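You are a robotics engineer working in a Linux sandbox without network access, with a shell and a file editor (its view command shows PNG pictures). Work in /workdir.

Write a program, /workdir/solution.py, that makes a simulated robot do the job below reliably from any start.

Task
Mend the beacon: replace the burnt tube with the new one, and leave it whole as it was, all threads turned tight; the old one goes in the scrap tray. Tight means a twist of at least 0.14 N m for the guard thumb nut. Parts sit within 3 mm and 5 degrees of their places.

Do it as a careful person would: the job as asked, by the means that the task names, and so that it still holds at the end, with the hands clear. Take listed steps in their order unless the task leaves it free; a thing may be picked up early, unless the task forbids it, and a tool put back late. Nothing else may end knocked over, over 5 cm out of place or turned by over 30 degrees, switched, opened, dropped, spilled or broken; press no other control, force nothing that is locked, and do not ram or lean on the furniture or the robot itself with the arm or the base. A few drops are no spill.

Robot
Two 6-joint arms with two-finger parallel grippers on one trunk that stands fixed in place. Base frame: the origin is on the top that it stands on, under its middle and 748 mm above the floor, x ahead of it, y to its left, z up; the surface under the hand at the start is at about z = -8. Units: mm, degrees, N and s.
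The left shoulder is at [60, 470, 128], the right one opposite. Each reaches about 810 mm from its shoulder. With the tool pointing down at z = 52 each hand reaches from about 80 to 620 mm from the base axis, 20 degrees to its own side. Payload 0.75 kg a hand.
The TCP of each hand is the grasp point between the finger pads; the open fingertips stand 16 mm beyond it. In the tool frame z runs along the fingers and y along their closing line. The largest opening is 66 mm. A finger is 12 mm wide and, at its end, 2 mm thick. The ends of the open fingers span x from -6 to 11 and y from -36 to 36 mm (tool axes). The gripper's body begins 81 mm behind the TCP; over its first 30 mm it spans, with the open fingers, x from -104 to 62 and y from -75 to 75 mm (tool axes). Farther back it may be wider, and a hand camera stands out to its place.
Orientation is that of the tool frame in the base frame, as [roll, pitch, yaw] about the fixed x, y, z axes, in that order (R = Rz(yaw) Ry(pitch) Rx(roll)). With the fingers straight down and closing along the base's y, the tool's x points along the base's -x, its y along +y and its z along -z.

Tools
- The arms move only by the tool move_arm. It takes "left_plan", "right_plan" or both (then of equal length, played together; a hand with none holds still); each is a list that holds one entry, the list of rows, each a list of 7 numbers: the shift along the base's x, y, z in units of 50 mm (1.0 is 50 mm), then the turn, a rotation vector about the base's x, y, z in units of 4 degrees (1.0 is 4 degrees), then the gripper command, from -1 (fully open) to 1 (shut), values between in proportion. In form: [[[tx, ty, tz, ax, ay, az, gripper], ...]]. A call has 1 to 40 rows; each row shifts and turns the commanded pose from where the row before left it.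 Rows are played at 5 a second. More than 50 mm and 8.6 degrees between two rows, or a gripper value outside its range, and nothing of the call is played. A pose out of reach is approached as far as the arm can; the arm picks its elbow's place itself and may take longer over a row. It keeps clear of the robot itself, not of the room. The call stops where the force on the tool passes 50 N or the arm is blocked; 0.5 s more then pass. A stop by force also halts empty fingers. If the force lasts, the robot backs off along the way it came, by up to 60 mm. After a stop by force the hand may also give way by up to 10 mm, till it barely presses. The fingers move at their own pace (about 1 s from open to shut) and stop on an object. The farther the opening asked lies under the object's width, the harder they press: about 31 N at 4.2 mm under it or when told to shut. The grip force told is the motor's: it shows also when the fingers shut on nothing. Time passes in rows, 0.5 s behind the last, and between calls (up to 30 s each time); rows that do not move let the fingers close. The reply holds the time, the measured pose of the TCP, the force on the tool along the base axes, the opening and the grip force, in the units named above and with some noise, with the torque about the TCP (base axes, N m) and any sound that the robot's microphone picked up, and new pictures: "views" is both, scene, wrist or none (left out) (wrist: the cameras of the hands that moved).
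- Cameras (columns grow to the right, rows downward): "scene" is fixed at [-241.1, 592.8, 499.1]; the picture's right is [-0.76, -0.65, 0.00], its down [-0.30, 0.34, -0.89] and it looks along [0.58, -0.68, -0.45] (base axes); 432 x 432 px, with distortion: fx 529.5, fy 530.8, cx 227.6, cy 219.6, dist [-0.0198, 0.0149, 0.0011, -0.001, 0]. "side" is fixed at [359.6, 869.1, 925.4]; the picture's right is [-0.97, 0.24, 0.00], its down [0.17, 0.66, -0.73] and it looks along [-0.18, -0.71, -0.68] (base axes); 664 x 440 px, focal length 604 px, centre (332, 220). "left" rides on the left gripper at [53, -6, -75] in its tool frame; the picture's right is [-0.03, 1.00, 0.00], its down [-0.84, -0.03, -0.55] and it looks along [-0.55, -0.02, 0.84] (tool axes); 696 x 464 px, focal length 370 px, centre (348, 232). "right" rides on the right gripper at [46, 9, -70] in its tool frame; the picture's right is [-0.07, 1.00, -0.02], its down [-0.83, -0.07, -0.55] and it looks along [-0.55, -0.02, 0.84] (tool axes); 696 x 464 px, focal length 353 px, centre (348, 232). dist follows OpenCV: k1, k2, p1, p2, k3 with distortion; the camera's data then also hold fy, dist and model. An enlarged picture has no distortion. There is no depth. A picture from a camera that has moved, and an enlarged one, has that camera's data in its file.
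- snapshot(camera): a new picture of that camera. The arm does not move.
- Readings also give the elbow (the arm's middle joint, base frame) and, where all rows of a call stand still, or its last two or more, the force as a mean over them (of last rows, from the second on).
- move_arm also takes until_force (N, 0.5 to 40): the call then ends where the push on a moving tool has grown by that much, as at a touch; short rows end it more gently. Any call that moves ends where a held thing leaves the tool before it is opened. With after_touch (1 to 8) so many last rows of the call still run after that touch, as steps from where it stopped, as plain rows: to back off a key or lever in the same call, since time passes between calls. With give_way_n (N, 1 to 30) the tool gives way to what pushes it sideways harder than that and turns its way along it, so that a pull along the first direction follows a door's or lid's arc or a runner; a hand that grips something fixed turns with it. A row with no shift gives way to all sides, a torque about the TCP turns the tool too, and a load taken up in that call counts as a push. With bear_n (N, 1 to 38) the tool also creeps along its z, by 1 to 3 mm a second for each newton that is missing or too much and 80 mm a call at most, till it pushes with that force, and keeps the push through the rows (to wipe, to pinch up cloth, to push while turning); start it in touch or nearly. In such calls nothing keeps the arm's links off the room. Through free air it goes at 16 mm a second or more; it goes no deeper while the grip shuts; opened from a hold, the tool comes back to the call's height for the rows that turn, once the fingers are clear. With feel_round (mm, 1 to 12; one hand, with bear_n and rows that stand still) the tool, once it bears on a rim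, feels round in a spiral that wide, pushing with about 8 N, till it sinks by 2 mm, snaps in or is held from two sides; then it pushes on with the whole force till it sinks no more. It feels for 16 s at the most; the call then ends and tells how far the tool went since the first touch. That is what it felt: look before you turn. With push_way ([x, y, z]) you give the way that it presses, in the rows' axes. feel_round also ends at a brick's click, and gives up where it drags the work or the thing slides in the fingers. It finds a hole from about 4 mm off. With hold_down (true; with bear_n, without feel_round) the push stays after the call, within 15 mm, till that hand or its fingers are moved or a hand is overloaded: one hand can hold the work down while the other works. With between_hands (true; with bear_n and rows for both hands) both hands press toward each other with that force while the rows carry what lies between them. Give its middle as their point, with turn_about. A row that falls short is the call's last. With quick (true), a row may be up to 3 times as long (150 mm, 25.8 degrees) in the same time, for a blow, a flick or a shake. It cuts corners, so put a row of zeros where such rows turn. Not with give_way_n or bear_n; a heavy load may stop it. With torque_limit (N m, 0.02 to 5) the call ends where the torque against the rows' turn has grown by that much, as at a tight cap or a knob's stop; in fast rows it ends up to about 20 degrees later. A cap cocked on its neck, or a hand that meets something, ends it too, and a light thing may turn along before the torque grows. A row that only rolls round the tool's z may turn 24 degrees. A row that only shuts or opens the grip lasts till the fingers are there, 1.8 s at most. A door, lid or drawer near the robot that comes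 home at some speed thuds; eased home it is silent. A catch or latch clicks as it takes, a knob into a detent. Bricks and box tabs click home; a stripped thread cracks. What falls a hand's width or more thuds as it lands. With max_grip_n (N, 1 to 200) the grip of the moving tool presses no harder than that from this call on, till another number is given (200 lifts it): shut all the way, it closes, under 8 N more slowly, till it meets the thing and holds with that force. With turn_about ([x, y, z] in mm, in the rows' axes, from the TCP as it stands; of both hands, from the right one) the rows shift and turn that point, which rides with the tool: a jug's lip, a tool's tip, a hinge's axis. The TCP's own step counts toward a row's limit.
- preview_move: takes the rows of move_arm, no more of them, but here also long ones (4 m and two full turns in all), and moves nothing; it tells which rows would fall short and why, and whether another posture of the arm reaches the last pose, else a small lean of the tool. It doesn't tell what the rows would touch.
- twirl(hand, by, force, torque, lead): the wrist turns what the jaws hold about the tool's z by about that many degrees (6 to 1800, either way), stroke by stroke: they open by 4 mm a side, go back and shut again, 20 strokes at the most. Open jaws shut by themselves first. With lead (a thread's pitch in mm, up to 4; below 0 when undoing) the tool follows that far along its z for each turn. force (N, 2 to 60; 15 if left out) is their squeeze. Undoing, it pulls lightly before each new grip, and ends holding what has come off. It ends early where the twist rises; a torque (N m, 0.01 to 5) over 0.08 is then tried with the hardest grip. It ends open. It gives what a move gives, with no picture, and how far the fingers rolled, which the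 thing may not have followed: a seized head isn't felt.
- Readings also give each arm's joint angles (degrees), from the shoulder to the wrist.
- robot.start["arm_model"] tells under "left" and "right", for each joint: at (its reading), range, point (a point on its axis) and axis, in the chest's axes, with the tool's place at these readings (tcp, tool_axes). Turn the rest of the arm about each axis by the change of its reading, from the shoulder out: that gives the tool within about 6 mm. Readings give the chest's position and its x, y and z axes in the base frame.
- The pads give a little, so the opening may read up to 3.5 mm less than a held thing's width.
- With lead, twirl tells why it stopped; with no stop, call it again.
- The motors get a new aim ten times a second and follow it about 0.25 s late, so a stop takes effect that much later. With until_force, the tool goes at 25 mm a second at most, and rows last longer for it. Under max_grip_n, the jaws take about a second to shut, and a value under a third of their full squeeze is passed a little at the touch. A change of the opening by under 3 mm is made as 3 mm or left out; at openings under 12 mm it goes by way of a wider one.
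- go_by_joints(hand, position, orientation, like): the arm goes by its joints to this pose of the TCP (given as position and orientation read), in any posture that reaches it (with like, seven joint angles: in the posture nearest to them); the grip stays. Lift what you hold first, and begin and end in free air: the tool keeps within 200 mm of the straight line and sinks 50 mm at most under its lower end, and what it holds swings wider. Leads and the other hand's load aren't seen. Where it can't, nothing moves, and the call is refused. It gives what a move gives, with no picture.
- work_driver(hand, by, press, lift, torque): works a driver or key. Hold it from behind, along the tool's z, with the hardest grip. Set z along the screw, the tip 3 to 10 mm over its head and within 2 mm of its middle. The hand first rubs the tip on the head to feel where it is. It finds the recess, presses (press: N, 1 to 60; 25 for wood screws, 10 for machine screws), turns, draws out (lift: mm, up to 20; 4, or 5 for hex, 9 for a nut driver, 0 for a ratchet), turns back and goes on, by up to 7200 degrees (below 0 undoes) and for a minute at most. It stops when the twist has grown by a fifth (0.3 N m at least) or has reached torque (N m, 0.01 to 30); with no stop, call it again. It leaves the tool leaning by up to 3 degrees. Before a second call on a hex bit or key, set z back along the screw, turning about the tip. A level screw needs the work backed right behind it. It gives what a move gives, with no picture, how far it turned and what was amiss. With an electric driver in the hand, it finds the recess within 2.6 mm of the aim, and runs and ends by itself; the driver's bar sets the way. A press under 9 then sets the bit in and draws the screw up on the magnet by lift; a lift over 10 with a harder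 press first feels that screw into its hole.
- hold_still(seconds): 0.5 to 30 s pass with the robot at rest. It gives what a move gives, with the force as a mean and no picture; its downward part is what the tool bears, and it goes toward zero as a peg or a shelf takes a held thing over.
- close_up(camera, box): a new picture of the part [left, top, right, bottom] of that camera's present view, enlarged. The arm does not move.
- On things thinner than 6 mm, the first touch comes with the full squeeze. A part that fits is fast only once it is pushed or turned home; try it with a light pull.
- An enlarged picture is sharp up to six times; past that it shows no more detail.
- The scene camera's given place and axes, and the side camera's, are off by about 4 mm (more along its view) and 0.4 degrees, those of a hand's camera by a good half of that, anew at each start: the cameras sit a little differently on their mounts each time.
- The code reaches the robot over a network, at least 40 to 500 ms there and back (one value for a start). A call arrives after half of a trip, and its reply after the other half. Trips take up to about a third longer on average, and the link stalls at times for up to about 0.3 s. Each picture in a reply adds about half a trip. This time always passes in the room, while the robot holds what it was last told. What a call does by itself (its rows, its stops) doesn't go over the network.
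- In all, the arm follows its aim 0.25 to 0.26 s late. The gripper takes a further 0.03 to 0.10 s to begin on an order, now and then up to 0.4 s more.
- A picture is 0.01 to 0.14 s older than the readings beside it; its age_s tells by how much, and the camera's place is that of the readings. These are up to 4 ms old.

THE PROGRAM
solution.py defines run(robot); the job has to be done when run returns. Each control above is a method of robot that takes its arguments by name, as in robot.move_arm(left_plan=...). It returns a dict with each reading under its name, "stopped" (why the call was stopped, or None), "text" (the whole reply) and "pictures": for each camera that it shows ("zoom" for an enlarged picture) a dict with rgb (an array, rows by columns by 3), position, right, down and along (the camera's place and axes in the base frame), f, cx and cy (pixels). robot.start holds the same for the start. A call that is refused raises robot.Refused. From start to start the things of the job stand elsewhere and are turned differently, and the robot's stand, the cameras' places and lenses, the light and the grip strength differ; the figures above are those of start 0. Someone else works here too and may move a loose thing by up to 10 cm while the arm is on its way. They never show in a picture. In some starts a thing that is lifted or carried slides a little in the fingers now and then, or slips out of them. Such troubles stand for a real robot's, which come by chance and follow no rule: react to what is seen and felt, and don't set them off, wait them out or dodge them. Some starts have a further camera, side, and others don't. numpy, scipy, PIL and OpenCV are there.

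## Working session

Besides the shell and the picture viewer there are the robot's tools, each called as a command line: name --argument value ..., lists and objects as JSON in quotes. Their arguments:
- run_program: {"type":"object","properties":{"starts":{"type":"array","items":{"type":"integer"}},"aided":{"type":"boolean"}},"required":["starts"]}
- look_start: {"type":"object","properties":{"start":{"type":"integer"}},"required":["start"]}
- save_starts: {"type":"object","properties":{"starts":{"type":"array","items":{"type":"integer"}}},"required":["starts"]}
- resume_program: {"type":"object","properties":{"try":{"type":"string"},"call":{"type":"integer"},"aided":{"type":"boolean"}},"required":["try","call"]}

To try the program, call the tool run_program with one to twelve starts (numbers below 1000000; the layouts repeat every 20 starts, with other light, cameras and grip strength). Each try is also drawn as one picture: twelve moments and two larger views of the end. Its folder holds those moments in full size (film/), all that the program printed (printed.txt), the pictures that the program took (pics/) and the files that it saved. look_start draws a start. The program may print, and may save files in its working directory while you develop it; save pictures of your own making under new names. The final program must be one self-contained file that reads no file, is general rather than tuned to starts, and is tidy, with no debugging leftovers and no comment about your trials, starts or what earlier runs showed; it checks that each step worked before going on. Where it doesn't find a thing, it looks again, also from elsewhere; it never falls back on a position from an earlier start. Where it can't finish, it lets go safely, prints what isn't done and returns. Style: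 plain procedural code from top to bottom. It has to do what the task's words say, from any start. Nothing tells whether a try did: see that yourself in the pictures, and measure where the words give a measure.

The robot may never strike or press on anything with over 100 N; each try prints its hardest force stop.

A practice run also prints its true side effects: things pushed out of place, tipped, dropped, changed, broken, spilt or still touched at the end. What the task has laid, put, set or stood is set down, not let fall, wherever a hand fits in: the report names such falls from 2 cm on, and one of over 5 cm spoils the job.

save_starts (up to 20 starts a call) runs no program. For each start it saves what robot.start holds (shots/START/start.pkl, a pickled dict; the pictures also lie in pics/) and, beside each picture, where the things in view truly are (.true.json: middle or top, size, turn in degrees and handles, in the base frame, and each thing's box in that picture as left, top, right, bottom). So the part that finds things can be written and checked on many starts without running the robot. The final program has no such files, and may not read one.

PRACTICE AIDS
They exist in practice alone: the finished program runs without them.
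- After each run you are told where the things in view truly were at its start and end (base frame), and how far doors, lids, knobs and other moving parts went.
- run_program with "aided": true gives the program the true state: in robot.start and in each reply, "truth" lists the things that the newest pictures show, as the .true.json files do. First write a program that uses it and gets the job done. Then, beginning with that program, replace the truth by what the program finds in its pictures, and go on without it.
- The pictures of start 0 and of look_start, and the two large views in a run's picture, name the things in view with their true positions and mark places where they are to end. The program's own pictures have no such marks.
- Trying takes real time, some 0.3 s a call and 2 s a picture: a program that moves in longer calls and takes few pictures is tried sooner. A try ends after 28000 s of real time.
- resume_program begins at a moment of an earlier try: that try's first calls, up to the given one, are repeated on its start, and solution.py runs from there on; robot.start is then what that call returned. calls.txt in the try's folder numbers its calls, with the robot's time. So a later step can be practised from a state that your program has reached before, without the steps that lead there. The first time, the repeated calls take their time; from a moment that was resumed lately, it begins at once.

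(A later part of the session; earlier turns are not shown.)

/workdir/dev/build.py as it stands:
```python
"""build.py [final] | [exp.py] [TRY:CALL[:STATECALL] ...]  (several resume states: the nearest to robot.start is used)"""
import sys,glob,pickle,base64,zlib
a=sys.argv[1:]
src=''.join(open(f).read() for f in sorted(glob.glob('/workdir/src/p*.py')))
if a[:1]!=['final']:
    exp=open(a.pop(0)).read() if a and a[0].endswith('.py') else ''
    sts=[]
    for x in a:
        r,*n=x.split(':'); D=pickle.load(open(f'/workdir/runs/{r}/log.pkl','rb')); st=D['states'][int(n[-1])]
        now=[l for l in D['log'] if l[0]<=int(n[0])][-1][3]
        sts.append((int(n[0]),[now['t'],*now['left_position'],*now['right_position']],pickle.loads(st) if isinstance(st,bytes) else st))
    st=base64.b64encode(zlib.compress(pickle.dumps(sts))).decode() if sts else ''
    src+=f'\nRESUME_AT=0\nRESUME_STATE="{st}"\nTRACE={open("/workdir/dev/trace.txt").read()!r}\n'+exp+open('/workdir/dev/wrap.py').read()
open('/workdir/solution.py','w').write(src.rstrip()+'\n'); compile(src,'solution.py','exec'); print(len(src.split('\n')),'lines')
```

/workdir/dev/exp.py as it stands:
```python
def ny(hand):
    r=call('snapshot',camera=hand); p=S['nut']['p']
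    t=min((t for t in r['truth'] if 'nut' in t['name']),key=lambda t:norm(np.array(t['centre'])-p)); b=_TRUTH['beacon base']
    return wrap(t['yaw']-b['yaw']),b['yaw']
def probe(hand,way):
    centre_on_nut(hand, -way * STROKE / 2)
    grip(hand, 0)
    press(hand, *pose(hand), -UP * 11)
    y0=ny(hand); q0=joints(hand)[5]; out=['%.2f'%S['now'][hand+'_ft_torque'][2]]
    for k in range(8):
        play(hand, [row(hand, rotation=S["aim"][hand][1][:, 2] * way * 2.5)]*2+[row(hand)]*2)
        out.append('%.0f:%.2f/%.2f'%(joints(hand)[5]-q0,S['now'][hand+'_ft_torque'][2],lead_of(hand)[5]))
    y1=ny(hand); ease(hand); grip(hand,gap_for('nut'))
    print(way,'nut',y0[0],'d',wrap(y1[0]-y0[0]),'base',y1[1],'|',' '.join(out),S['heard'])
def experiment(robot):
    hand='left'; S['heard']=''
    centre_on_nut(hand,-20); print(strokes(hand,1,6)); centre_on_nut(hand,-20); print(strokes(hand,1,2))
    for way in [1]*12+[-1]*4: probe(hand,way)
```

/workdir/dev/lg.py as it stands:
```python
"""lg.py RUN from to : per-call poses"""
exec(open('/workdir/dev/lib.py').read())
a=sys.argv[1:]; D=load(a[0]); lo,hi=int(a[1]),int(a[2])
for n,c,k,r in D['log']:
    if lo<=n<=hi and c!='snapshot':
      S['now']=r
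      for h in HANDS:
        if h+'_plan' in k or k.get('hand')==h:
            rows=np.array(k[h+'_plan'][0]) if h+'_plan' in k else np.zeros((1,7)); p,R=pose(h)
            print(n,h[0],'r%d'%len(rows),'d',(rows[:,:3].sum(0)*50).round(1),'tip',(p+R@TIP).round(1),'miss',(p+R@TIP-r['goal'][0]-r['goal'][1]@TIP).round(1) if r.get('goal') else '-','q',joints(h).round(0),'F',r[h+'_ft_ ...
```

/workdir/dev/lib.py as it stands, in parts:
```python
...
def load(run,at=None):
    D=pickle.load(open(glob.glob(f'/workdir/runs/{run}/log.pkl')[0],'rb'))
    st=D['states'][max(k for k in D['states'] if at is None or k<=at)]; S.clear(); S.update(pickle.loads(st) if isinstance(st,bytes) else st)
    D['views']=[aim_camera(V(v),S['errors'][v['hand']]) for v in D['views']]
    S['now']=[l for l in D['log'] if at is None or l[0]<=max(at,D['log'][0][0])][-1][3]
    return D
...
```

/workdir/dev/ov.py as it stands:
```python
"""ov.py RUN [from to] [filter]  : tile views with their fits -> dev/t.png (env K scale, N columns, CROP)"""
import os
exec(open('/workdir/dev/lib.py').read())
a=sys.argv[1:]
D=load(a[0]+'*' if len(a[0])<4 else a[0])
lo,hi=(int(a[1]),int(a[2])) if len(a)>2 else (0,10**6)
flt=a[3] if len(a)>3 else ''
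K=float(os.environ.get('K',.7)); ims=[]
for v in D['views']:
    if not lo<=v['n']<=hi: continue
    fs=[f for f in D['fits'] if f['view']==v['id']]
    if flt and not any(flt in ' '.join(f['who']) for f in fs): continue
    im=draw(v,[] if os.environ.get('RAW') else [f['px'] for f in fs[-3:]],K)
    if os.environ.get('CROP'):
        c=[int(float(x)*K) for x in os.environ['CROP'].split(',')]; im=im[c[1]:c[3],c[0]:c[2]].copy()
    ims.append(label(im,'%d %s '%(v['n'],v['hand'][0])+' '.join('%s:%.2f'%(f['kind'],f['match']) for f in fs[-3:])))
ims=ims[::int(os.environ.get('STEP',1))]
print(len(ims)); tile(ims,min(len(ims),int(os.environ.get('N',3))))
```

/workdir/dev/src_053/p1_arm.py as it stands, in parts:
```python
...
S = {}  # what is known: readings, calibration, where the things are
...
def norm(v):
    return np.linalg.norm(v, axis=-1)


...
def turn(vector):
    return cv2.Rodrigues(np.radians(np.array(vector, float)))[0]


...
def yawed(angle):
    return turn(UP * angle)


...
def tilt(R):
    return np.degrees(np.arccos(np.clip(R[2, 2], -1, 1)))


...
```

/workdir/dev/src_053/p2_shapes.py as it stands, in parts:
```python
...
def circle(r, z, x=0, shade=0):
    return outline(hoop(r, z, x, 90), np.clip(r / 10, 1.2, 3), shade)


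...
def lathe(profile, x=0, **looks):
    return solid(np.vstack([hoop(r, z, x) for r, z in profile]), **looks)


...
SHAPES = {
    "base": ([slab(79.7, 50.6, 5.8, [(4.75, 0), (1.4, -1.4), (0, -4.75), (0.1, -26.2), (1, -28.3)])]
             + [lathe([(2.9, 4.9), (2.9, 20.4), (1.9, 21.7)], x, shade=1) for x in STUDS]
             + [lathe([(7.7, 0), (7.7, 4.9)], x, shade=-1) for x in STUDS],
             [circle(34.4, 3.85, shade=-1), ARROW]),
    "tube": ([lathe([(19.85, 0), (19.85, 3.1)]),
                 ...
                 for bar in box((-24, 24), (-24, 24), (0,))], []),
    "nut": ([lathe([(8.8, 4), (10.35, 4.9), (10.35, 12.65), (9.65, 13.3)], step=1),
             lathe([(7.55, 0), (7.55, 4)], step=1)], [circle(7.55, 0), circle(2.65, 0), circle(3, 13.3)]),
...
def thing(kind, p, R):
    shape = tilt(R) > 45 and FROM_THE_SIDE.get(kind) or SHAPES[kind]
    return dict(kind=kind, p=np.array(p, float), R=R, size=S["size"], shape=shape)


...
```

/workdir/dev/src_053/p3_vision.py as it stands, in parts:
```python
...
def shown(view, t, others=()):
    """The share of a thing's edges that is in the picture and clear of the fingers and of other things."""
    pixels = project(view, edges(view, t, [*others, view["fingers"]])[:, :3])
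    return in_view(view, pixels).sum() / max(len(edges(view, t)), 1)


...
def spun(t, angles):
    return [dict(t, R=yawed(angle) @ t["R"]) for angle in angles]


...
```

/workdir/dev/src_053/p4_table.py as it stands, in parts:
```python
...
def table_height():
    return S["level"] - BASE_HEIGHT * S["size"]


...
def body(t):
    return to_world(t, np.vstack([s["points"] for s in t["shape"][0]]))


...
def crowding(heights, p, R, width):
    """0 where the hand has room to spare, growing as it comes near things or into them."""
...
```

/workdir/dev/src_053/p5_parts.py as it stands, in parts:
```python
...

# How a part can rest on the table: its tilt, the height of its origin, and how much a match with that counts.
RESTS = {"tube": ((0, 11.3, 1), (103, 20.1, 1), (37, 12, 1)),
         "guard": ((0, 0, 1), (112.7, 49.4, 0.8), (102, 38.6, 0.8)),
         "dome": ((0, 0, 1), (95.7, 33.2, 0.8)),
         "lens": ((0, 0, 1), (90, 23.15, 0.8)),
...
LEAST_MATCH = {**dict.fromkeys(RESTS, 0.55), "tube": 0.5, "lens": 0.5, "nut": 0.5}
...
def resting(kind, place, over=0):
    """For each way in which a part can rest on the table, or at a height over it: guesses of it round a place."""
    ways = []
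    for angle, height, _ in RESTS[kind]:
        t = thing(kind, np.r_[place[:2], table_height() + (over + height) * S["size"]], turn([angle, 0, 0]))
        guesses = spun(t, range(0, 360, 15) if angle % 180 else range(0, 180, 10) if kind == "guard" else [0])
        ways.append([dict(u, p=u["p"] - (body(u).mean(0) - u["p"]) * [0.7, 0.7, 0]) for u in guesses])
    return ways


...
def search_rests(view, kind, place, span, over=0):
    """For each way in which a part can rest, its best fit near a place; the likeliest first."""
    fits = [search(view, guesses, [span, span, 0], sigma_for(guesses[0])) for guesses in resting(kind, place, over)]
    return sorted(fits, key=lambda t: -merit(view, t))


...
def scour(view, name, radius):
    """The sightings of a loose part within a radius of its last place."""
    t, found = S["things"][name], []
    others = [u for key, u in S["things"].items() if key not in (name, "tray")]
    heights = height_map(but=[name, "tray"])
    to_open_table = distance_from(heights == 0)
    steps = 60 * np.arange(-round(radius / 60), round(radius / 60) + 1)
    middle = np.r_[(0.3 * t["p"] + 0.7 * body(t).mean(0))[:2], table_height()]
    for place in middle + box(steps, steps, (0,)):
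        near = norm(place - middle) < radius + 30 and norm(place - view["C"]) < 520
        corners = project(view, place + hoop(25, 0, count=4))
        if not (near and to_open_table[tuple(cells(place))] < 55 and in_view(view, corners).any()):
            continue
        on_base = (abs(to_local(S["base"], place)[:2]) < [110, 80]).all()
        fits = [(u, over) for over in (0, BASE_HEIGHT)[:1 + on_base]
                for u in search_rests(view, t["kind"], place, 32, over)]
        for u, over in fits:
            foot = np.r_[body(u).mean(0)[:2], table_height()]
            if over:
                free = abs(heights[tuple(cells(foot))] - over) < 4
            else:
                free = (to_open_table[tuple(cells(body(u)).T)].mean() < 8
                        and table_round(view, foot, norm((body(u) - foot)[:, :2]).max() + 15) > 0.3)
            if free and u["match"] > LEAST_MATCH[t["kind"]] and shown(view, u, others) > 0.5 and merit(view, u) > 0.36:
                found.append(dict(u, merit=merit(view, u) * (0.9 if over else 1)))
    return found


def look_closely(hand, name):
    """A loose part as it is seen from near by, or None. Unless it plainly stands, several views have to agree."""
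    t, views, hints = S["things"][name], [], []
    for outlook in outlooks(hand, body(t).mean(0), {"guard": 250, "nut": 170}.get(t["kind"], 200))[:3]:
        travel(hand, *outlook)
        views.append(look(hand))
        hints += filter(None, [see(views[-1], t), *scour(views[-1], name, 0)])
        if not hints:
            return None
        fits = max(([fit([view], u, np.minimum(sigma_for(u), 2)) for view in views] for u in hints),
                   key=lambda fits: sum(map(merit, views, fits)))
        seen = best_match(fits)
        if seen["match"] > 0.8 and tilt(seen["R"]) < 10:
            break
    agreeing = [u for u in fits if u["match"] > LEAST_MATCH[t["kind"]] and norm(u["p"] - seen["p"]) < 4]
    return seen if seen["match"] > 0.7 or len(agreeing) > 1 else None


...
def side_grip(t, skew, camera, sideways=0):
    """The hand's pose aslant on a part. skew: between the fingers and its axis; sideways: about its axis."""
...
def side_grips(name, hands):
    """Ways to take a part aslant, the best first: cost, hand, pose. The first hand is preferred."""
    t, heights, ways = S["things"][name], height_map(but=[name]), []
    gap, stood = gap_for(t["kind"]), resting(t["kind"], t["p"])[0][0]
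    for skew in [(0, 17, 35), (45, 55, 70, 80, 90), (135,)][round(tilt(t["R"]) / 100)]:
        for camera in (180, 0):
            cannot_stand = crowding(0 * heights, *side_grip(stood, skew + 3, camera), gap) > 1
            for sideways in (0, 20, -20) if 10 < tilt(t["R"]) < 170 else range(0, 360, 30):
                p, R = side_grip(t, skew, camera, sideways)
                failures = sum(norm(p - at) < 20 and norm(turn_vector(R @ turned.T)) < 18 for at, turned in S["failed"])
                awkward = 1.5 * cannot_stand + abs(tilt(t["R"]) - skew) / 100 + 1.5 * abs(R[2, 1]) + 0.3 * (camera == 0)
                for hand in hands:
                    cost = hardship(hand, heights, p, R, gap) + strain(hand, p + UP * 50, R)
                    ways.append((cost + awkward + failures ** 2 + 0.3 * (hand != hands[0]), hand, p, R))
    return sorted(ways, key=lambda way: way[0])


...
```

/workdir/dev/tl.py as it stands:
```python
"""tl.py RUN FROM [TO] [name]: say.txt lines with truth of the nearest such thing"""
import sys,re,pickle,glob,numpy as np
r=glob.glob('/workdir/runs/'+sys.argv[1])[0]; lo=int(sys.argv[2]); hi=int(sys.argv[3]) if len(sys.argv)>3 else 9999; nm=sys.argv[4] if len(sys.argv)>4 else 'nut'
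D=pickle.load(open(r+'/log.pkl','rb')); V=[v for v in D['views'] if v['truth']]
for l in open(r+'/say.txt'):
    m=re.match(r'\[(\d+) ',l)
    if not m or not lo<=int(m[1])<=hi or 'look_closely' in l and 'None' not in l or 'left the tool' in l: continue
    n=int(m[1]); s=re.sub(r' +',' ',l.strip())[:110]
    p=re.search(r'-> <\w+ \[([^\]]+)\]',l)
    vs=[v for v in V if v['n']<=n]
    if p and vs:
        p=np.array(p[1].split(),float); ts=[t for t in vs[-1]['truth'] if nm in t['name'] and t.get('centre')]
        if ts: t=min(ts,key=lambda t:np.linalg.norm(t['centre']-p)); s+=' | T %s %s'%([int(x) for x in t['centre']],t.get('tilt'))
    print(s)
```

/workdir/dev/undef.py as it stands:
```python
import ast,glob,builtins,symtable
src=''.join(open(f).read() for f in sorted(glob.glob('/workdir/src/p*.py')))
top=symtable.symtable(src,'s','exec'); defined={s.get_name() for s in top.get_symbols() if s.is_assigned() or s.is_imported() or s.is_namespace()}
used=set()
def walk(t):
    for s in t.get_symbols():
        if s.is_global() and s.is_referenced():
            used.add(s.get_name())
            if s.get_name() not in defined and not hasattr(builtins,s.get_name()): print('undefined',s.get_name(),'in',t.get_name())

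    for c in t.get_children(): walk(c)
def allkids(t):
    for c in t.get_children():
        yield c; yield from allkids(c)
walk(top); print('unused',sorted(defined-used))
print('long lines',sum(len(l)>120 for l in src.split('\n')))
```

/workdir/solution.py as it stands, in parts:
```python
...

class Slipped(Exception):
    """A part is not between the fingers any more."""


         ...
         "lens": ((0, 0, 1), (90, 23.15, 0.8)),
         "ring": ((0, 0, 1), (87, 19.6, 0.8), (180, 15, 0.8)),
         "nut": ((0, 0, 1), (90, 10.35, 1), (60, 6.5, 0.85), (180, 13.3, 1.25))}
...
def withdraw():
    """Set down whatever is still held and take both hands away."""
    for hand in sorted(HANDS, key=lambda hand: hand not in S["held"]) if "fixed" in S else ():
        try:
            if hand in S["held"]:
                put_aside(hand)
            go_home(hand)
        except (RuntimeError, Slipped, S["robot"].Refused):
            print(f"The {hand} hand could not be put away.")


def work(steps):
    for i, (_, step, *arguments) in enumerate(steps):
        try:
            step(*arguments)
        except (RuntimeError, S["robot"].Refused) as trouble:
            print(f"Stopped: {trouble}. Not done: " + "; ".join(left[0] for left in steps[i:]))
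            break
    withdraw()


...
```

View /workdir/dev/t.png

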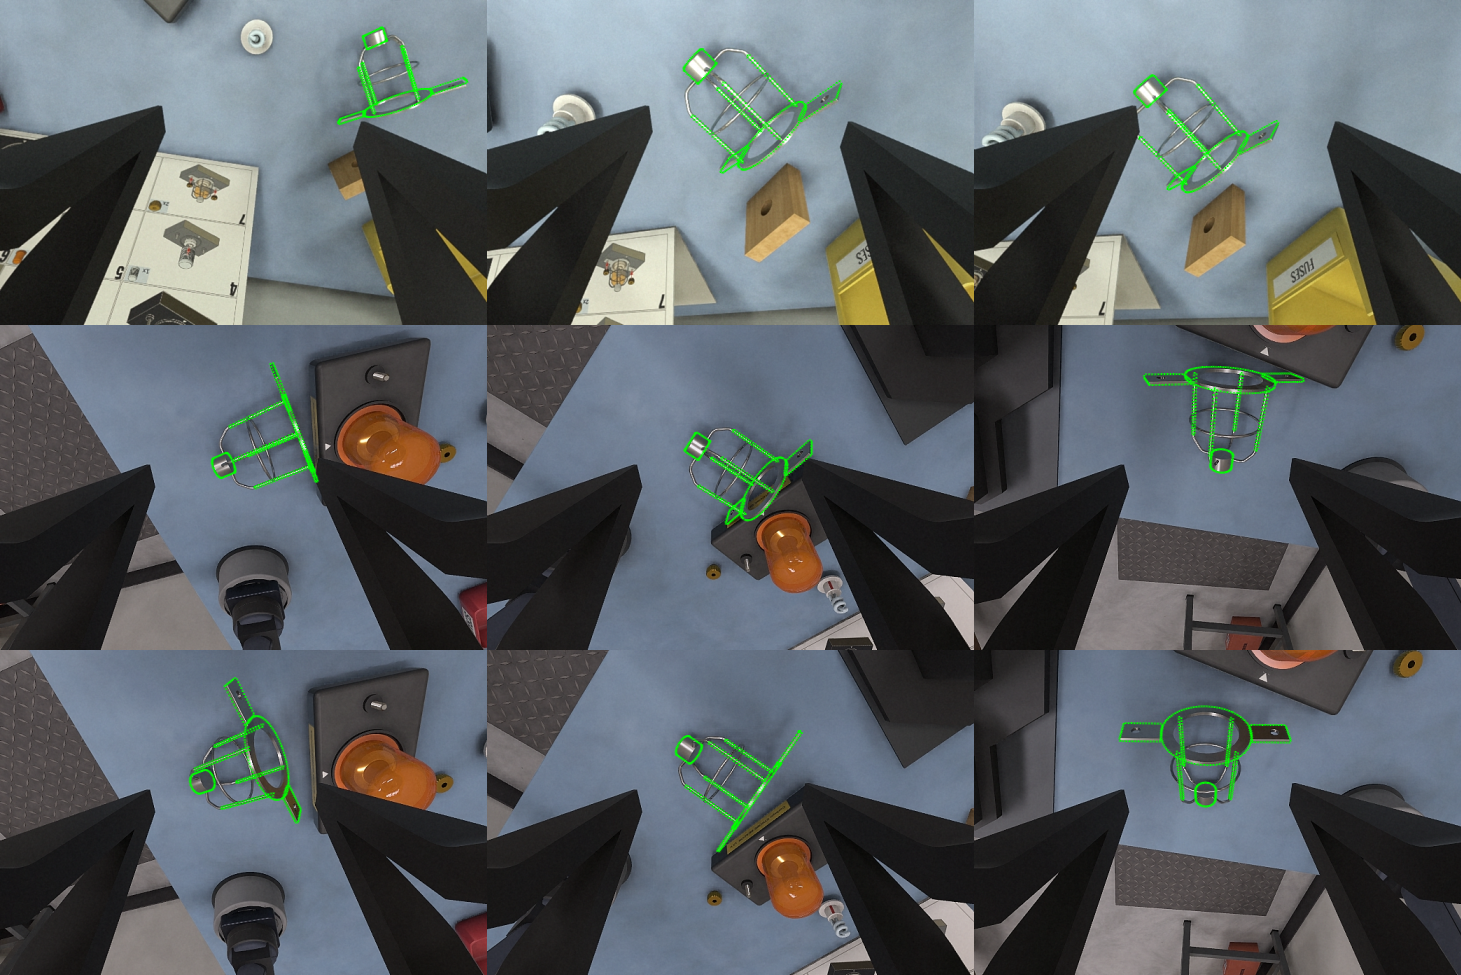

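```bash
cd /workdir && python - <<'E'
import sys; sys.path.insert(0,'dev'); from ed import *
sub('''# How a part can rest on the table: its tilt, the height of its origin, and how much a match with that counts.
RESTS = {"tube": ((0, 11.3, 1), (103, 20.1, 1), (37, 12, 1)),
         "guard": ((0, 0, 1), (112.7, 49.4, 0.8), (102, 38.6, 0.8)),''','''# How a part can rest on the table: its tilt, the height of its origin, and how much a match with that counts.
ON_A_TAB = (96, 38.3, 0.8)  # the guard, rolled to either side
RESTS = {"tube": ((0, 11.3, 1), (103, 20.1, 1), (37, 12, 1)),
         "guard": ((0, 0, 1), (112.7, 49.4, 0.8), (102, 38.6, 0.8), ON_A_TAB),''')
sub('''    for angle, height, _ in RESTS[kind]:
        t = thing(kind, np.r_[place[:2], table_height() + (over + height) * S["size"]], turn([angle, 0, 0]))
        guesses = spun(t, range(0, 360, 15) if angle % 180 else range(0, 180, 10) if kind == "guard" else [0])
        ways.append([dict(u, p=u["p"] - (body(u).mean(0) - u["p"]) * [0.7, 0.7, 0]) for u in guesses])
''','''    for rest in RESTS[kind]:
        angle, height, _ = rest
        origin = np.r_[place[:2], table_height() + (over + height) * S["size"]]
        yaws = range(0, 360, 15) if angle % 180 else range(0, 180, 10) if kind == "guard" else [0]
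        for roll in (-20, 20) if rest is ON_A_TAB else (0,):
            guesses = spun(thing(kind, origin, turn([angle, 0, 0]) @ yawed(roll)), yaws)
            ways.append([dict(u, p=u["p"] - (body(u).mean(0) - u["p"]) * [0.7, 0.7, 0]) for u in guesses])
''')
sub('''            cannot_stand = crowding(0 * heights, *side_grip(stood, skew + 3, camera), gap) > 1
''','''            unfit = crowding(0 * heights, *side_grip(stood, skew + 3, camera), gap) > 1  # it could not be stood so
            unfit |= t["kind"] == "guard" and skew > 70  # the fingers would meet its wires
''')
sub('awkward = 1.5 * cannot_stand +','awkward = 1.5 * unfit +')
E
python dev/undef.py; for s in 141 144 136 137; do echo == $s; n=$(grep -n DROP runs/054_start$s/say.txt | tail -1 | cut -d: -f1); tail -n +$n runs/054_start$s/say.txt | head -32 | cut -c1-150; done
```

```text
unused ['bar', 'run']
long lines 0
== 141
[1324 2356s] DROP second nut [169.87 -34.98 127.46] [-32.73 -54.05  99.63]
[1325 2360s]   ! thud  [0.0, 0.0]
[1326 2362s] MARK stand_up(right second nut)
[1335 2384s]   look_closely(right second nut) -> None
[1344 2423s]   look_closely(right second nut) -> <nut [197.6 -77.5   3.3] yaw 125.5 tilt 63.6 m 0.71>
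[1344 2423s]   find(right second nut) -> <nut [197.6 -77.5   3.3] yaw 125.5 tilt 63.6 m 0.71>
[1348 2436s]   !  stopped in row 4 (right hand): the force on the tool passed its limit  [0.0, -0.07]
[1352 2443s]   !  stopped in row 8 (right hand): the force on the tool passed its limit  [-0.01, -0.03]
[1355 2450s] MARK end
[1355 2450s] real 2647.273380279541 cpu 138.63804391
== 144
[1655 2234s] DROP ring [ 98.33 101.49  87.86] [  -0.14 -104.82   60.17]
[1658 2244s] MARK end
[1658 2244s] real 2290.1712143421173 cpu 220.186005019
== 136
[517 884s] DROP burnt tube [214.88  26.53 103.2 ] [ 63.13 -57.65  74.68]
[522 897s]   find_tray(right) -> ({..})
[524 900s]   look_closely(right burnt tube) -> None
[528 922s]   look_closely(right burnt tube) -> None
[530 925s]   look_closely(right burnt tube) -> None
[539 955s]   look_closely(right burnt tube) -> <tube [ 62.8 146.7   7.4] yaw 40.8 tilt 38.5 m 0.72>
[539 955s]   find(right burnt tube) -> <tube [ 62.8 146.7   7.4] yaw 40.8 tilt 38.5 m 0.72>
[545 970s]   pick_up(burnt tube (right)) -> None
[555 990s]   look_closely(right burnt tube) -> None
[565 1018s]   look_closely(right burnt tube) -> None
[572 1036s]   look_closely(right burnt tube) -> None
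[579 1061s]   look_closely(right burnt tube) -> None
[584 1071s]   look_closely(right burnt tube) -> None
[594 1107s]   look_closely(right burnt tube) -> None
[623 1172s]   look_closely(right burnt tube) -> None
[625 1176s]   look_closely(right burnt tube) -> None
[627 1181s]   look_closely(right burnt tube) -> None
[632 1196s]   look_closely(right burnt tube) -> None
[636 1207s]   look_closely(right burnt tube) -> None
[638 1212s]   look_closely(right burnt tube) -> None
[643 1230s]   look_closely(right burnt tube) -> None
[648 1241s]   look_closely(right burnt tube) -> None
[649 1247s] MARK end
[649 1247s] real 1716.090886592865 cpu 365.304796903
== 137
[411 878s] DROP dome [ 343.61 -380.86   46.2 ] [344.55  68.57  17.83]
[416 892s]   look_closely(right dome) -> None
[422 913s]   look_closely(right dome) -> None
[430 938s]   look_closely(right dome) -> None
[459 1011s]   look_closely(right dome) -> None
[461 1014s]   look_closely(right dome) -> None
[464 1019s]   look_closely(right dome) -> None
[466 1022s]   look_closely(right dome) -> None
[472 1036s]   look_closely(right dome) -> None
[476 1050s]   look_closely(right dome) -> None
[480 1062s]   look_closely(right dome) -> None
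[486 1076s]   look_closely(right dome) -> None
[487 1081s] MARK end
[487 1081s] real 1307.7069597244263 cpu 204.863333462
```

```bash
cd /workdir; grep -n "put_on(.* ring" runs/054_start144/say.txt | head -2; n=$(grep -n "put_on(.* ring" runs/054_start144/say.txt | head -1 | cut -d: -f1); tail -n +$n runs/054_start144/say.txt | grep -v look_closely | cut -c1-130 | head -50; python dev/lg.py 054_start141 1344 1355 | cut -c1-200; K=.5 N=3 python dev/ov.py 054_start141 1336 1350; cp dev/t.png dev/a.png; K=.5 N=4 python dev/ov.py 054_start136 531 560
```

```text
141:[1237 1848s] MARK put_on(left ring)
[1237 1848s] MARK put_on(left ring)
[1266 1875s]   sink(left [161.02 189.29  50.4 ] A) -> True
[1284 1889s]   sink(left [161.31 189.32  50.26] A) -> True
[1292 1897s]   sight_on_beacon(left ring 0) -> <ring [157.2 185.6  34.7] yaw -34.6 tilt 0.6 m 0.73>
[1295 1900s] MARK stand_up(left ring)
[1299 1907s]   find(left ring) -> <ring [158.1 185.1  35.5] yaw -34.6 tilt 0.6 m 0.86>
[1299 1907s]   stand_up(left ring) -> <ring [158.1 185.1  35.5] yaw -34.6 tilt 0.6 m 0.86>
[1327 1936s]   sink(left [159.41 188.06  50.15] A) -> True
[1345 1950s]   sink(left [159.9  188.16  50.86] A) -> True
[1353 1958s]   sight_on_beacon(left ring 0) -> <ring [157.5 185.3  34.3] yaw -34.6 tilt 0.5 m 0.68>
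[1378 1980s]   sink(left [160.35 189.08  50.  ] A) -> True
[1406 2003s]   sink(left [160.19 188.82  50.96] A) -> True
[1414 2011s]   sight_on_beacon(left ring 0) -> <ring [157.3 185.7  34.7] yaw -34.6 tilt 0.5 m 0.71>
[1440 2034s]   sink(left [160.54 188.93  49.8 ] A) -> True
[1464 2054s]   sink(left [160.21 188.77  50.08] A) -> True
[1472 2062s]   sight_on_beacon(left ring 0) -> <ring [156.8 185.7  34.7] yaw -34.7 tilt 0.8 m 0.66>
[1499 2085s]   sink(left [159.5  187.85  50.73] A) -> True
[1523 2104s]   sink(left [159.48 188.05  50.86] A) -> False
[1544 2122s]   sink(left [159.56 187.59  46.63] A) -> False
[1570 2144s]   sink(left [160.3 187.4  46. ] A) -> False
[1587 2158s]   sink(left [159.11 188.63  46.31] A) -> False
[1605 2173s]   sink(left [158.15 187.38  46.27] A) -> False
[1622 2187s]   sink(left [159.51 186.42  45.85] A) -> False
[1637 2203s] MARK stand_up(left ring)
[1644 2217s]   find(left ring) -> <ring [100.5  98.   -3.2] yaw -34.7 tilt 0.0 m 0.78>
[1644 2217s]   stand_up(left ring) -> <ring [100.5  98.   -3.2] yaw -34.7 tilt 0.0 m 0.78>
[1655 2234s] DROP ring [ 98.33 101.49  87.86] [  -0.14 -104.82   60.17]
[1658 2244s] MARK end
[1658 2244s] real 2290.1712143421173 cpu 220.186005019
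1345 r r2 d [0. 0. 0.] tip [ 184.4 -119.4   66.1] miss - q [ 68.   4. 123.   2.  24.  65.] F [-1.0, -5.0, -0.4] T 0.04 w 28.8 0.1  
1346 r r3 d [-1.9 -0.8 60.1] tip [ 185.3 -118.3  120.2] miss [0.9 1.1 1.3] q [ 68.  -2. 117.   3.  36.  64.] F [0.9, 1.3, -3.8] T -0.06 w 28.8 0.2  
1347 r r12 d [24.9 46.3  2.5] tip [201.2 -76.3 120.3] miss [-1.  -2.1 -1.1] q [54. 17. 95. 37. 63. 96.] F [-3.0, -4.4, -0.5] T 0.01 w 28.8 0.0  
1348 r r4 d [ -2.6   1.  -80.9] tip [200.8 -75.3  81.4] miss [-1.4 -1.1 35.4] q [ 53.  20. 101.  43.  55.  87.] F [-0.7, -0.7, -0.6] T -0.07 w 27.9 0.0 stopped in row 4 (right hand): the force on the 
1349 r r4 d [-2.9 -0.1 45.3] tip [202.6 -75.1 118.9] miss [ 1.5  1.2 -1.4] q [54. 17. 96. 37. 62. 96.] F [0.7, -0.2, -3.2] T -0.01 w 29.1 0.1  
1350 r r3 d [-2.3 -2.6 50.4] tip [202.8 -75.7 169.2] miss [ 0.2 -0.6  0.4] q [ 54.  14.  89.  34.  70. 102.] F [0.6, -0.2, -3.6] T -0.01 w 29.1 0.0  
1351 r r5 d [  1.7   1.3 -60.5] tip [203.4 -73.8 120.4] miss [ 1.2  0.5 -1. ] q [54. 17. 95. 37. 62. 97.] F [0.4, 0.7, 3.2] T 0.05 w 29.1 0.0  
1352 r r8 d [  0.5   1.2 -75.3] tip [202.9 -73.8  89. ] miss [ 0.7  0.4 42.9] q [ 53.  19. 100.  43.  56.  87.] F [-3.9, -4.2, 1.2] T -0.03 w 28.5 0.1 stopped in row 8 (right hand): the force on the t
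1353 r r4 d [-2.9  1.1 37.7] tip [204.4 -73.7 118.6] miss [ 1.   0.1 -1.8] q [54. 17. 95. 36. 62. 97.] F [0.2, 0.7, -3.3] T 0.01 w 29.1 0.0  
1354 r r3 d [-2.5 -2.7 50.4] tip [204.2 -72.4 167.6] miss [-0.2  1.2 -0.9] q [ 54.  15.  88.  34.  70. 103.] F [0.0, -0.3, -3.6] T 0.0 w 29.1 0.1  
1355 r r12 d [  91.9 -250.1  129.6] tip [ 305.  -329.2  311.2] miss [-1.7  0.8 -2.8] q [ 27.  -1.  72.   5. 109.  29.] F [-4.0, -0.8, -4.1] T -0.05 w 29.1 0.0  
4
7
```

View /workdir/dev/a.png

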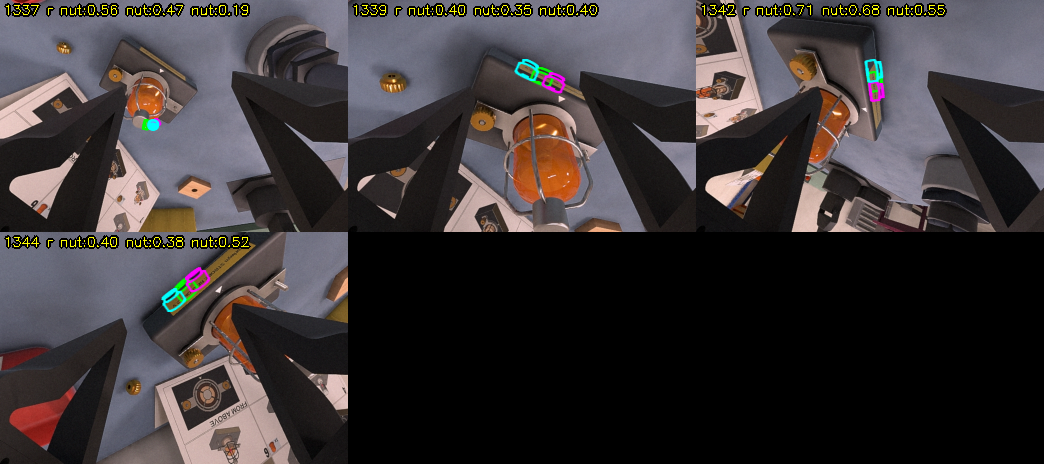

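View /workdir/dev/t.png

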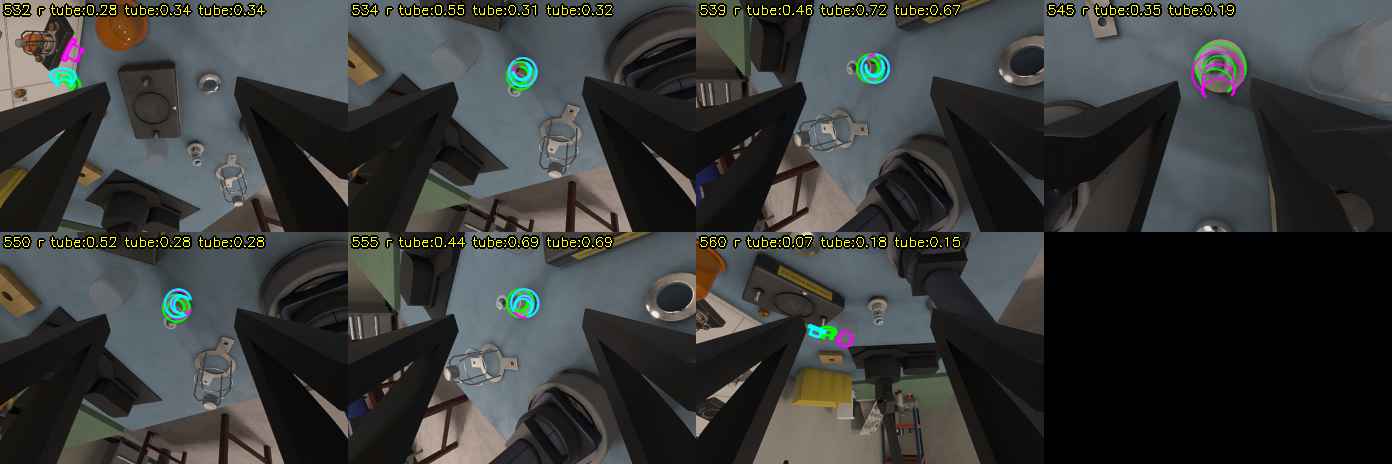

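```bash
cd /workdir && grep DROP runs/054_start144/say.txt; grep DROP runs/054_start136/say.txt; sed -n 118,141p runs/054_start144/say.txt | cut -c1-140; python - <<'E'
exec(open('/workdir/dev/lib.py').read())
for n in (1237,1292,1353,1472):
    D=load('054_start144',n); v=[v for v in D['views'] if v['n']<=n][-1]
    print(n,S['base']['p'],S['level'],S['size'],[(t['name'],t.get('centre'),t.get('tilt')) for t in v['truth'] if any(k in t['name'] for k in('tube','ring','base','collar','refl'))])
E
K=1 N=3 CROP=150,0,600,300 python dev/ov.py 054_start144 1236 1300
```

```text
[370 661s] DROP dome [170.64 162.35 100.35] [ 23.7  -10.02  73.62]
[403 698s] DROP lens [228.71 223.77  89.61] [35.53 73.65 63.65]
[482 829s] DROP ring [144.64 165.39  90.07] [ -0.09 -24.27  62.9 ]
[776 1303s] DROP new tube [315.19  87.69  74.31] [185.79  13.26  46.28]
[877 1464s] DROP new tube [317.34  90.74  30.18] [185.76  17.06   1.44]
[1042 1639s] DROP new tube [300.61 132.2   30.26] [148.85  39.16   1.6 ]
[1655 2234s] DROP ring [ 98.33 101.49  87.86] [  -0.14 -104.82   60.17]
[517 884s] DROP burnt tube [214.88  26.53 103.2 ] [ 63.13 -57.65  74.68]
[997 1585s]   look_closely(left new tube) -> <tube [301.4 149.5   5.6] yaw -29.2 tilt 36.2 m 0.96>
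[997 1585s]   find(left new tube) -> <tube [301.4 149.5   5.6] yaw -29.2 tilt 36.2 m 0.96>
[1008 1597s]   pick_up(new tube (left right)) -> left
[1025 1618s]   look_closely(left new tube) -> <tube [302.3 130.5   5.6] yaw -47.1 tilt 0.2 m 0.82>
[1025 1618s]   find(left new tube) -> <tube [302.3 130.5   5.6] yaw -47.1 tilt 0.2 m 0.82>
[1025 1618s]   stand_up(left new tube) -> <tube [302.3 130.5   5.6] yaw -47.1 tilt 0.2 m 0.82>
[1042 1639s] DROP new tube [300.61 132.2   30.26] [148.85  39.16   1.6 ]
[1077 1671s]   sink(left [159.37 188.54  50.65] A) -> False
[1109 1700s]   sink(left [159.18 188.73  50.84] A) -> True
[1121 1713s]   push_home(left) -> None
[1128 1720s]   sight_on_beacon(left tube 0) -> None
[1128 1720s] MARK stand_up(left new tube)
[1135 1737s]   look_closely(left new tube) -> <tube [170.5 209.4  48.9] yaw -34.3 tilt 103.3 m 0.98>
[1135 1737s]   find(left new tube) -> <tube [170.5 209.4  48.9] yaw -34.3 tilt 103.3 m 0.98>
[1149 1757s]   pick_up(new tube (left right)) -> left
[1170 1783s]   look_closely(left new tube) -> <tube [280.4 128.4   5.2] yaw -111.5 tilt 0.1 m 0.82>
[1170 1783s]   find(left new tube) -> <tube [280.4 128.4   5.2] yaw -111.5 tilt 0.1 m 0.82>
[1170 1783s]   stand_up(left new tube) -> <tube [280.4 128.4   5.2] yaw -111.5 tilt 0.1 m 0.82>
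[1222 1833s]   sink(left [160.02 188.15  50.24] A) -> True
[1227 1838s]   ! snap  [0.07, 0.04]
[1230 1841s]   push_home(left) -> None
[1237 1848s]   sight_on_beacon(left tube 0) -> <tube [157.4 186.8  28.4] yaw -34.7 tilt 1.1 m 0.90>
[1237 1848s]   put_on(left new tube) -> None
[1237 1848s] MARK put_on(left ring)
1237 [157.31 186.42  28.3 ] 27.843713738855296 0.984123307187229 [('beacon base', [154.0, 187.0, 25.0], 0), ('new tube', [154.0, 187.0, 50.0], 0), ('burnt tube', [334.0, -203.0, 17.0], 103), ('spare tube holder', [247.0, 396.0, 7.0], 0)]
1292 [157.21 186.12  28.21] 27.843713738855296 0.984123307187229 [('beacon base', [154.0, 187.0, 25.0], 0), ('new tube', [154.0, 187.0, 50.0], 0), ('reflector ring', [154.0, 186.0, 41.0], 180), ('burnt tube', [334.0, -203.0, 17.0], 103), ('spare tube holder', [247.0, 396.0, 7.0], 0)]
1353 [157.32 185.95  28.08] 27.843713738855296 0.984123307187229 [('beacon base', [154.0, 187.0, 25.0], 0), ('new tube', [154.0, 187.0, 50.0], 0), ('reflector ring', [154.0, 186.0, 41.0], 180), ('burnt tube', [334.0, -203.0, 17.0], 103), ('spare tube holder', [247.0, 396.0, 7.0], 0)]
1472 [157.24 185.95  28.1 ] 27.843713738855296 0.984123307187229 [('beacon base', [154.0, 187.0, 25.0], 0), ('new tube', [154.0, 187.0, 50.0], 0), ('reflector ring', [154.0, 187.0, 41.0], 180), ('burnt tube', [334.0, -203.0, 17.0], 103), ('spare tube holder', [247.0, 396.0, 7.0], 0)]
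10
```

View /workdir/dev/t.png

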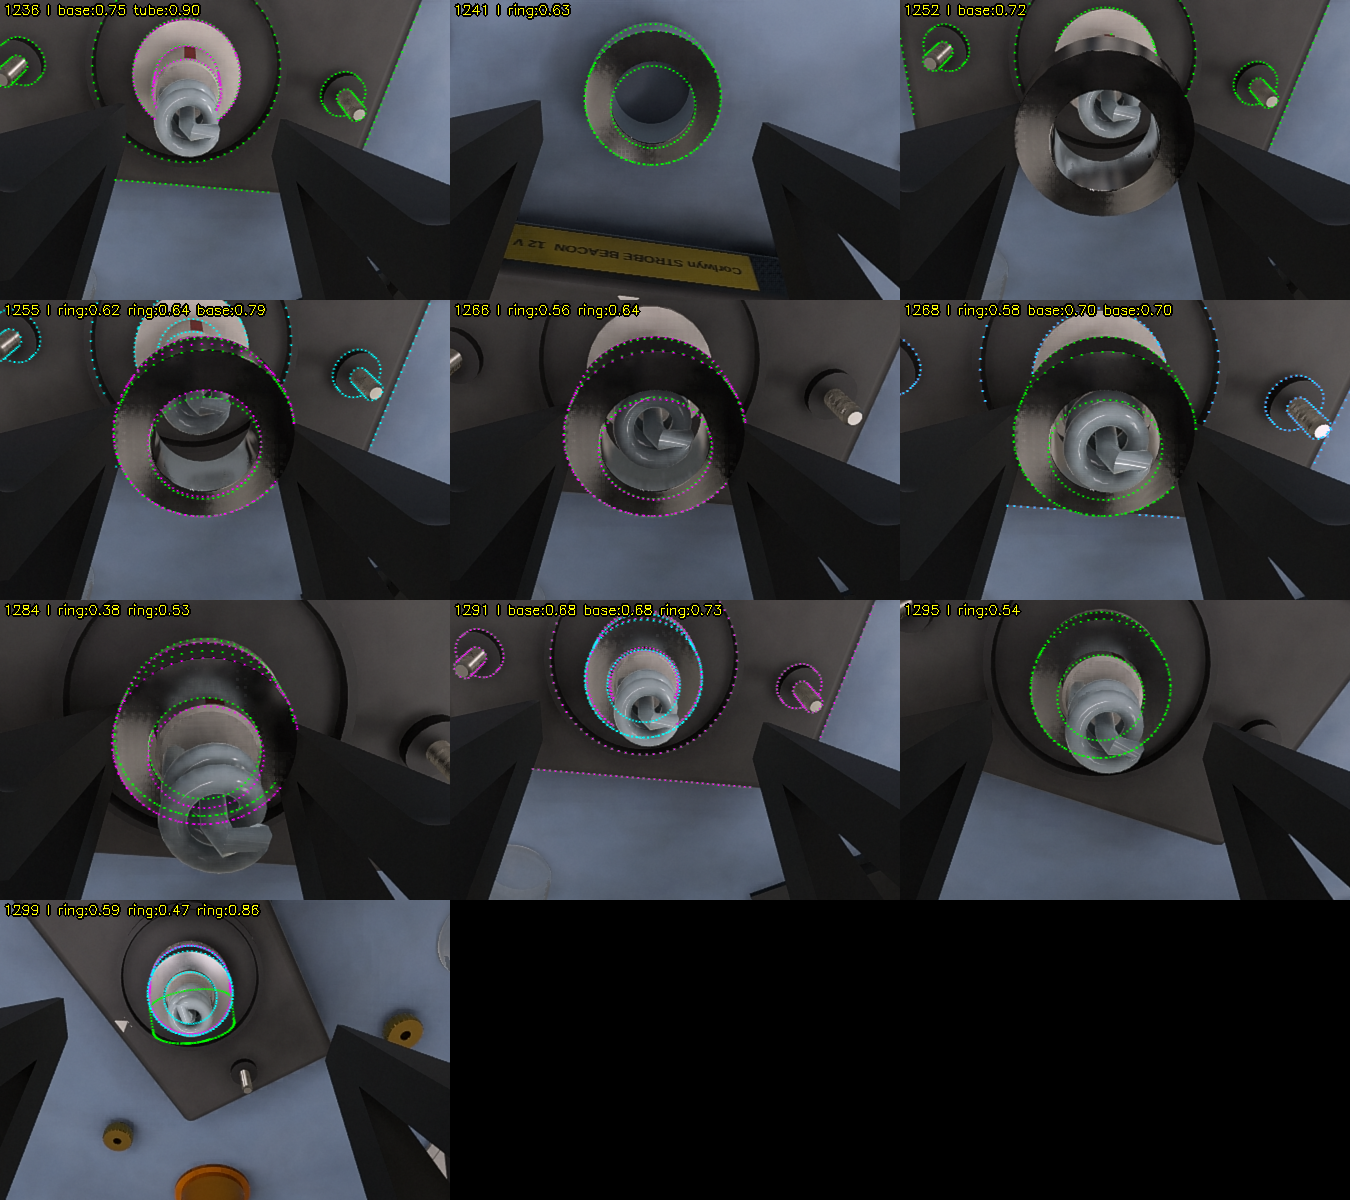

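```bash
cd /workdir && python - <<'E'
import sys; sys.path.insert(0,'dev'); from ed import *
sub('''    "nut": ([lathe([(8.8, 4),''','''    "ring": (SHAPES["ring"][0], SHAPES["ring"][1] + [circle(19.6, 0), circle(12.25, 0)]),
    "nut": ([lathe([(8.8, 4),''')
sub('''    return seen if seen["match"] > 0.7 or len(agreeing) > 1 else None''','''    return seen if seen["match"] > 0.65 + 0.05 * len(views) or len(agreeing) > 1 else None''')
sub('''            if free and u["match"] > LEAST_MATCH''','''            free &= all(norm((body(other).mean(0) - foot)[:2]) > 15 for other in others if other["kind"] != "base")
            if free and u["match"] > LEAST_MATCH''')
E
cat > dev/g2.py <<'E'
exec(open('/workdir/dev/lib.py').read())
for run in ['054_start144','054_start134','054_start135','054_start138','054_start139','054_start143','054_start145']+['053_start%d'%i for i in range(121,127)]:
    D=load(run); c=0
    for v in D['views']:
        T=[t for t in v['truth'] or [] if 'ring' in t['name'] and t.get('centre')]
        if not T or T[0]['centre'][2]>20: continue
        p=np.array(T[0]['centre']); t=resting('ring',p)[0][0]
        if norm(p-v['C'])>300 or shown(v,t)<0.95: continue
        c+=1
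        if c>(8 if '144' in run else 3): break
        fs=search_rests(v,'ring',p,15)
        print(run,v['n'],'T',T[0]['tilt'],'d %.0f'%norm(p-v['C']),[(round(tilt(u['R'])),round(u['match'],2).item()) for u in fs])
E
python dev/g2.py; python dev/tl.py 054_start144 482 530 ring | cut -c1-150
```

```text
054_start144 496 T 180 d 199 [(0, 0.61), (180, 0.71), (89, 0.31)]
054_start144 498 T 180 d 248 [(0, 0.63), (180, 0.75), (84, 0.54)]
054_start144 500 T 180 d 198 [(0, 0.59), (180, 0.71), (89, 0.32)]
054_start144 512 T 180 d 196 [(180, 0.74), (0, 0.59), (88, 0.33)]
054_start144 514 T 180 d 245 [(0, 0.63), (180, 0.77), (84, 0.5)]
054_start144 516 T 180 d 196 [(0, 0.58), (180, 0.69), (88, 0.31)]
054_start144 528 T 180 d 196 [(0, 0.6), (180, 0.73), (88, 0.34)]
054_start144 530 T 180 d 244 [(0, 0.63), (180, 0.78), (85, 0.53)]
054_start134 562 T 0 d 130 [(0, 0.81), (180, 0.63), (87, 0.26)]
054_start134 701 T 0 d 120 [(0, 0.79), (180, 0.57), (86, 0.24)]
054_start134 713 T 0 d 198 [(0, 0.88), (180, 0.51), (87, 0.34)]
054_start135 485 T 0 d 137 [(0, 0.75), (180, 0.51), (86, 0.24)]
054_start135 712 T 0 d 253 [(0, 0.58), (180, 0.34), (87, 0.31)]
054_start135 717 T 0 d 127 [(0, 0.73), (180, 0.52), (85, 0.27)]
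054_start138 541 T 0 d 131 [(0, 0.74), (180, 0.57), (87, 0.23)]
054_start138 620 T 0 d 287 [(0, 0.7), (180, 0.54), (88, 0.44)]
054_start138 640 T 0 d 232 [(0, 0.72), (180, 0.43), (87, 0.26)]
054_start139 483 T 0 d 134 [(0, 0.78), (180, 0.65), (85, 0.35)]
054_start139 562 T 0 d 280 [(0, 0.92), (180, 0.62), (81, 0.49)]
054_start139 620 T 0 d 120 [(0, 0.81), (180, 0.63), (88, 0.31)]
054_start143 455 T 0 d 133 [(0, 0.86), (180, 0.59), (86, 0.33)]
054_start143 526 T 0 d 250 [(0, 0.86), (180, 0.78), (88, 0.54)]
054_start143 528 T 0 d 249 [(0, 0.86), (180, 0.77), (89, 0.54)]
054_start145 461 T 0 d 129 [(0, 0.84), (180, 0.68), (88, 0.34)]
054_start145 602 T 0 d 120 [(0, 0.83), (180, 0.61), (85, 0.33)]
053_start121 538 T 0 d 126 [(0, 0.78), (180, 0.7), (87, 0.3)]
053_start121 544 T 0 d 263 [(0, 0.76), (180, 0.56), (84, 0.54)]
053_start121 687 T 0 d 114 [(0, 0.75), (180, 0.64), (87, 0.3)]
053_start122 525 T 0 d 133 [(0, 0.86), (180, 0.68), (86, 0.4)]
053_start122 532 T 0 d 210 [(0, 0.92), (180, 0.56), (85, 0.42)]
053_start122 652 T 0 d 123 [(0, 0.87), (180, 0.64), (85, 0.35)]
053_start123 420 T 1 d 87 [(0, 0.36), (180, 0.4), (88, 0.37)]
053_start123 430 T 0 d 130 [(0, 0.71), (180, 0.67), (84, 0.29)]
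053_start123 570 T 0 d 117 [(0, 0.74), (180, 0.64), (85, 0.32)]
053_start124 463 T 0 d 131 [(0, 0.82), (180, 0.64), (85, 0.31)]
053_start124 596 T 0 d 211 [(0, 0.56), (180, 0.4), (87, 0.32)]
053_start124 606 T 0 d 200 [(0, 0.77), (180, 0.44), (87, 0.36)]
053_start125 509 T 0 d 137 [(0, 0.81), (180, 0.64), (87, 0.25)]
053_start125 641 T 0 d 128 [(0, 0.8), (180, 0.64), (88, 0.23)]
053_start126 448 T 0 d 132 [(0, 0.82), (180, 0.64), (88, 0.35)]
053_start126 470 T 0 d 206 [(0, 0.78), (180, 0.51), (88, 0.41)]
053_start126 472 T 0 d 180 [(0, 0.74), (180, 0.51), (87, 0.34)]
[482 829s] DROP ring [144.64 165.39 90.07] [ -0.09 -24.27 62.9 ]
[488 839s] sight_on_beacon(left ring 0) -> None
[488 839s] MARK stand_up(left ring)
[491 845s] look_closely(left ring) -> None
[500 868s] find(left ring) -> <ring [66.4 22.5 7.7] yaw -0.0 tilt 179.9 m 0.81> | T [63, 25, 4] 180
[506 877s] pick_up(ring (left right)) -> None
[516 893s] find(left ring) -> <ring [66.6 22.2 7.9] yaw 0.0 tilt 179.9 m 0.80> | T [63, 25, 4] 180
[522 902s] pick_up(ring (left right)) -> None
```

```bash
cd /workdir && python - <<'E'
import sys; sys.path.insert(0,'dev'); from ed import *
sub('(180, 15, 0.8))','(180, 15, 0.95))')
sub('''class Slipped(Exception):
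    """A part is not between the fingers any more."""
''','''class Slipped(Exception):
    """A part is not between the fingers any more."""
''')
sub('''        except (RuntimeError, Slipped, S["robot"].Refused):
            print(f"The {hand} hand could not be put away.")''','''        except Exception as trouble:
            print(f"The {hand} hand could not be put away: {trouble!r}")''')
sub('''        except (RuntimeError, S["robot"].Refused) as trouble:
            print(f"Stopped: {trouble}. Not done: " + "; ".join(left[0] for left in steps[i:]))''','''        except Exception as trouble:
            print(f"Stopped by {trouble!r}. Not done: " + "; ".join(left[0] for left in steps[i:]))''')
E
python dev/undef.py; rm -rf dev/src_055; cp -r src dev/src_055; python dev/build.py final; grep -n "open(\|pickle\|say(" solution.py
```

```text
unused ['bar', 'run']
long lines 0
2195 lines
```

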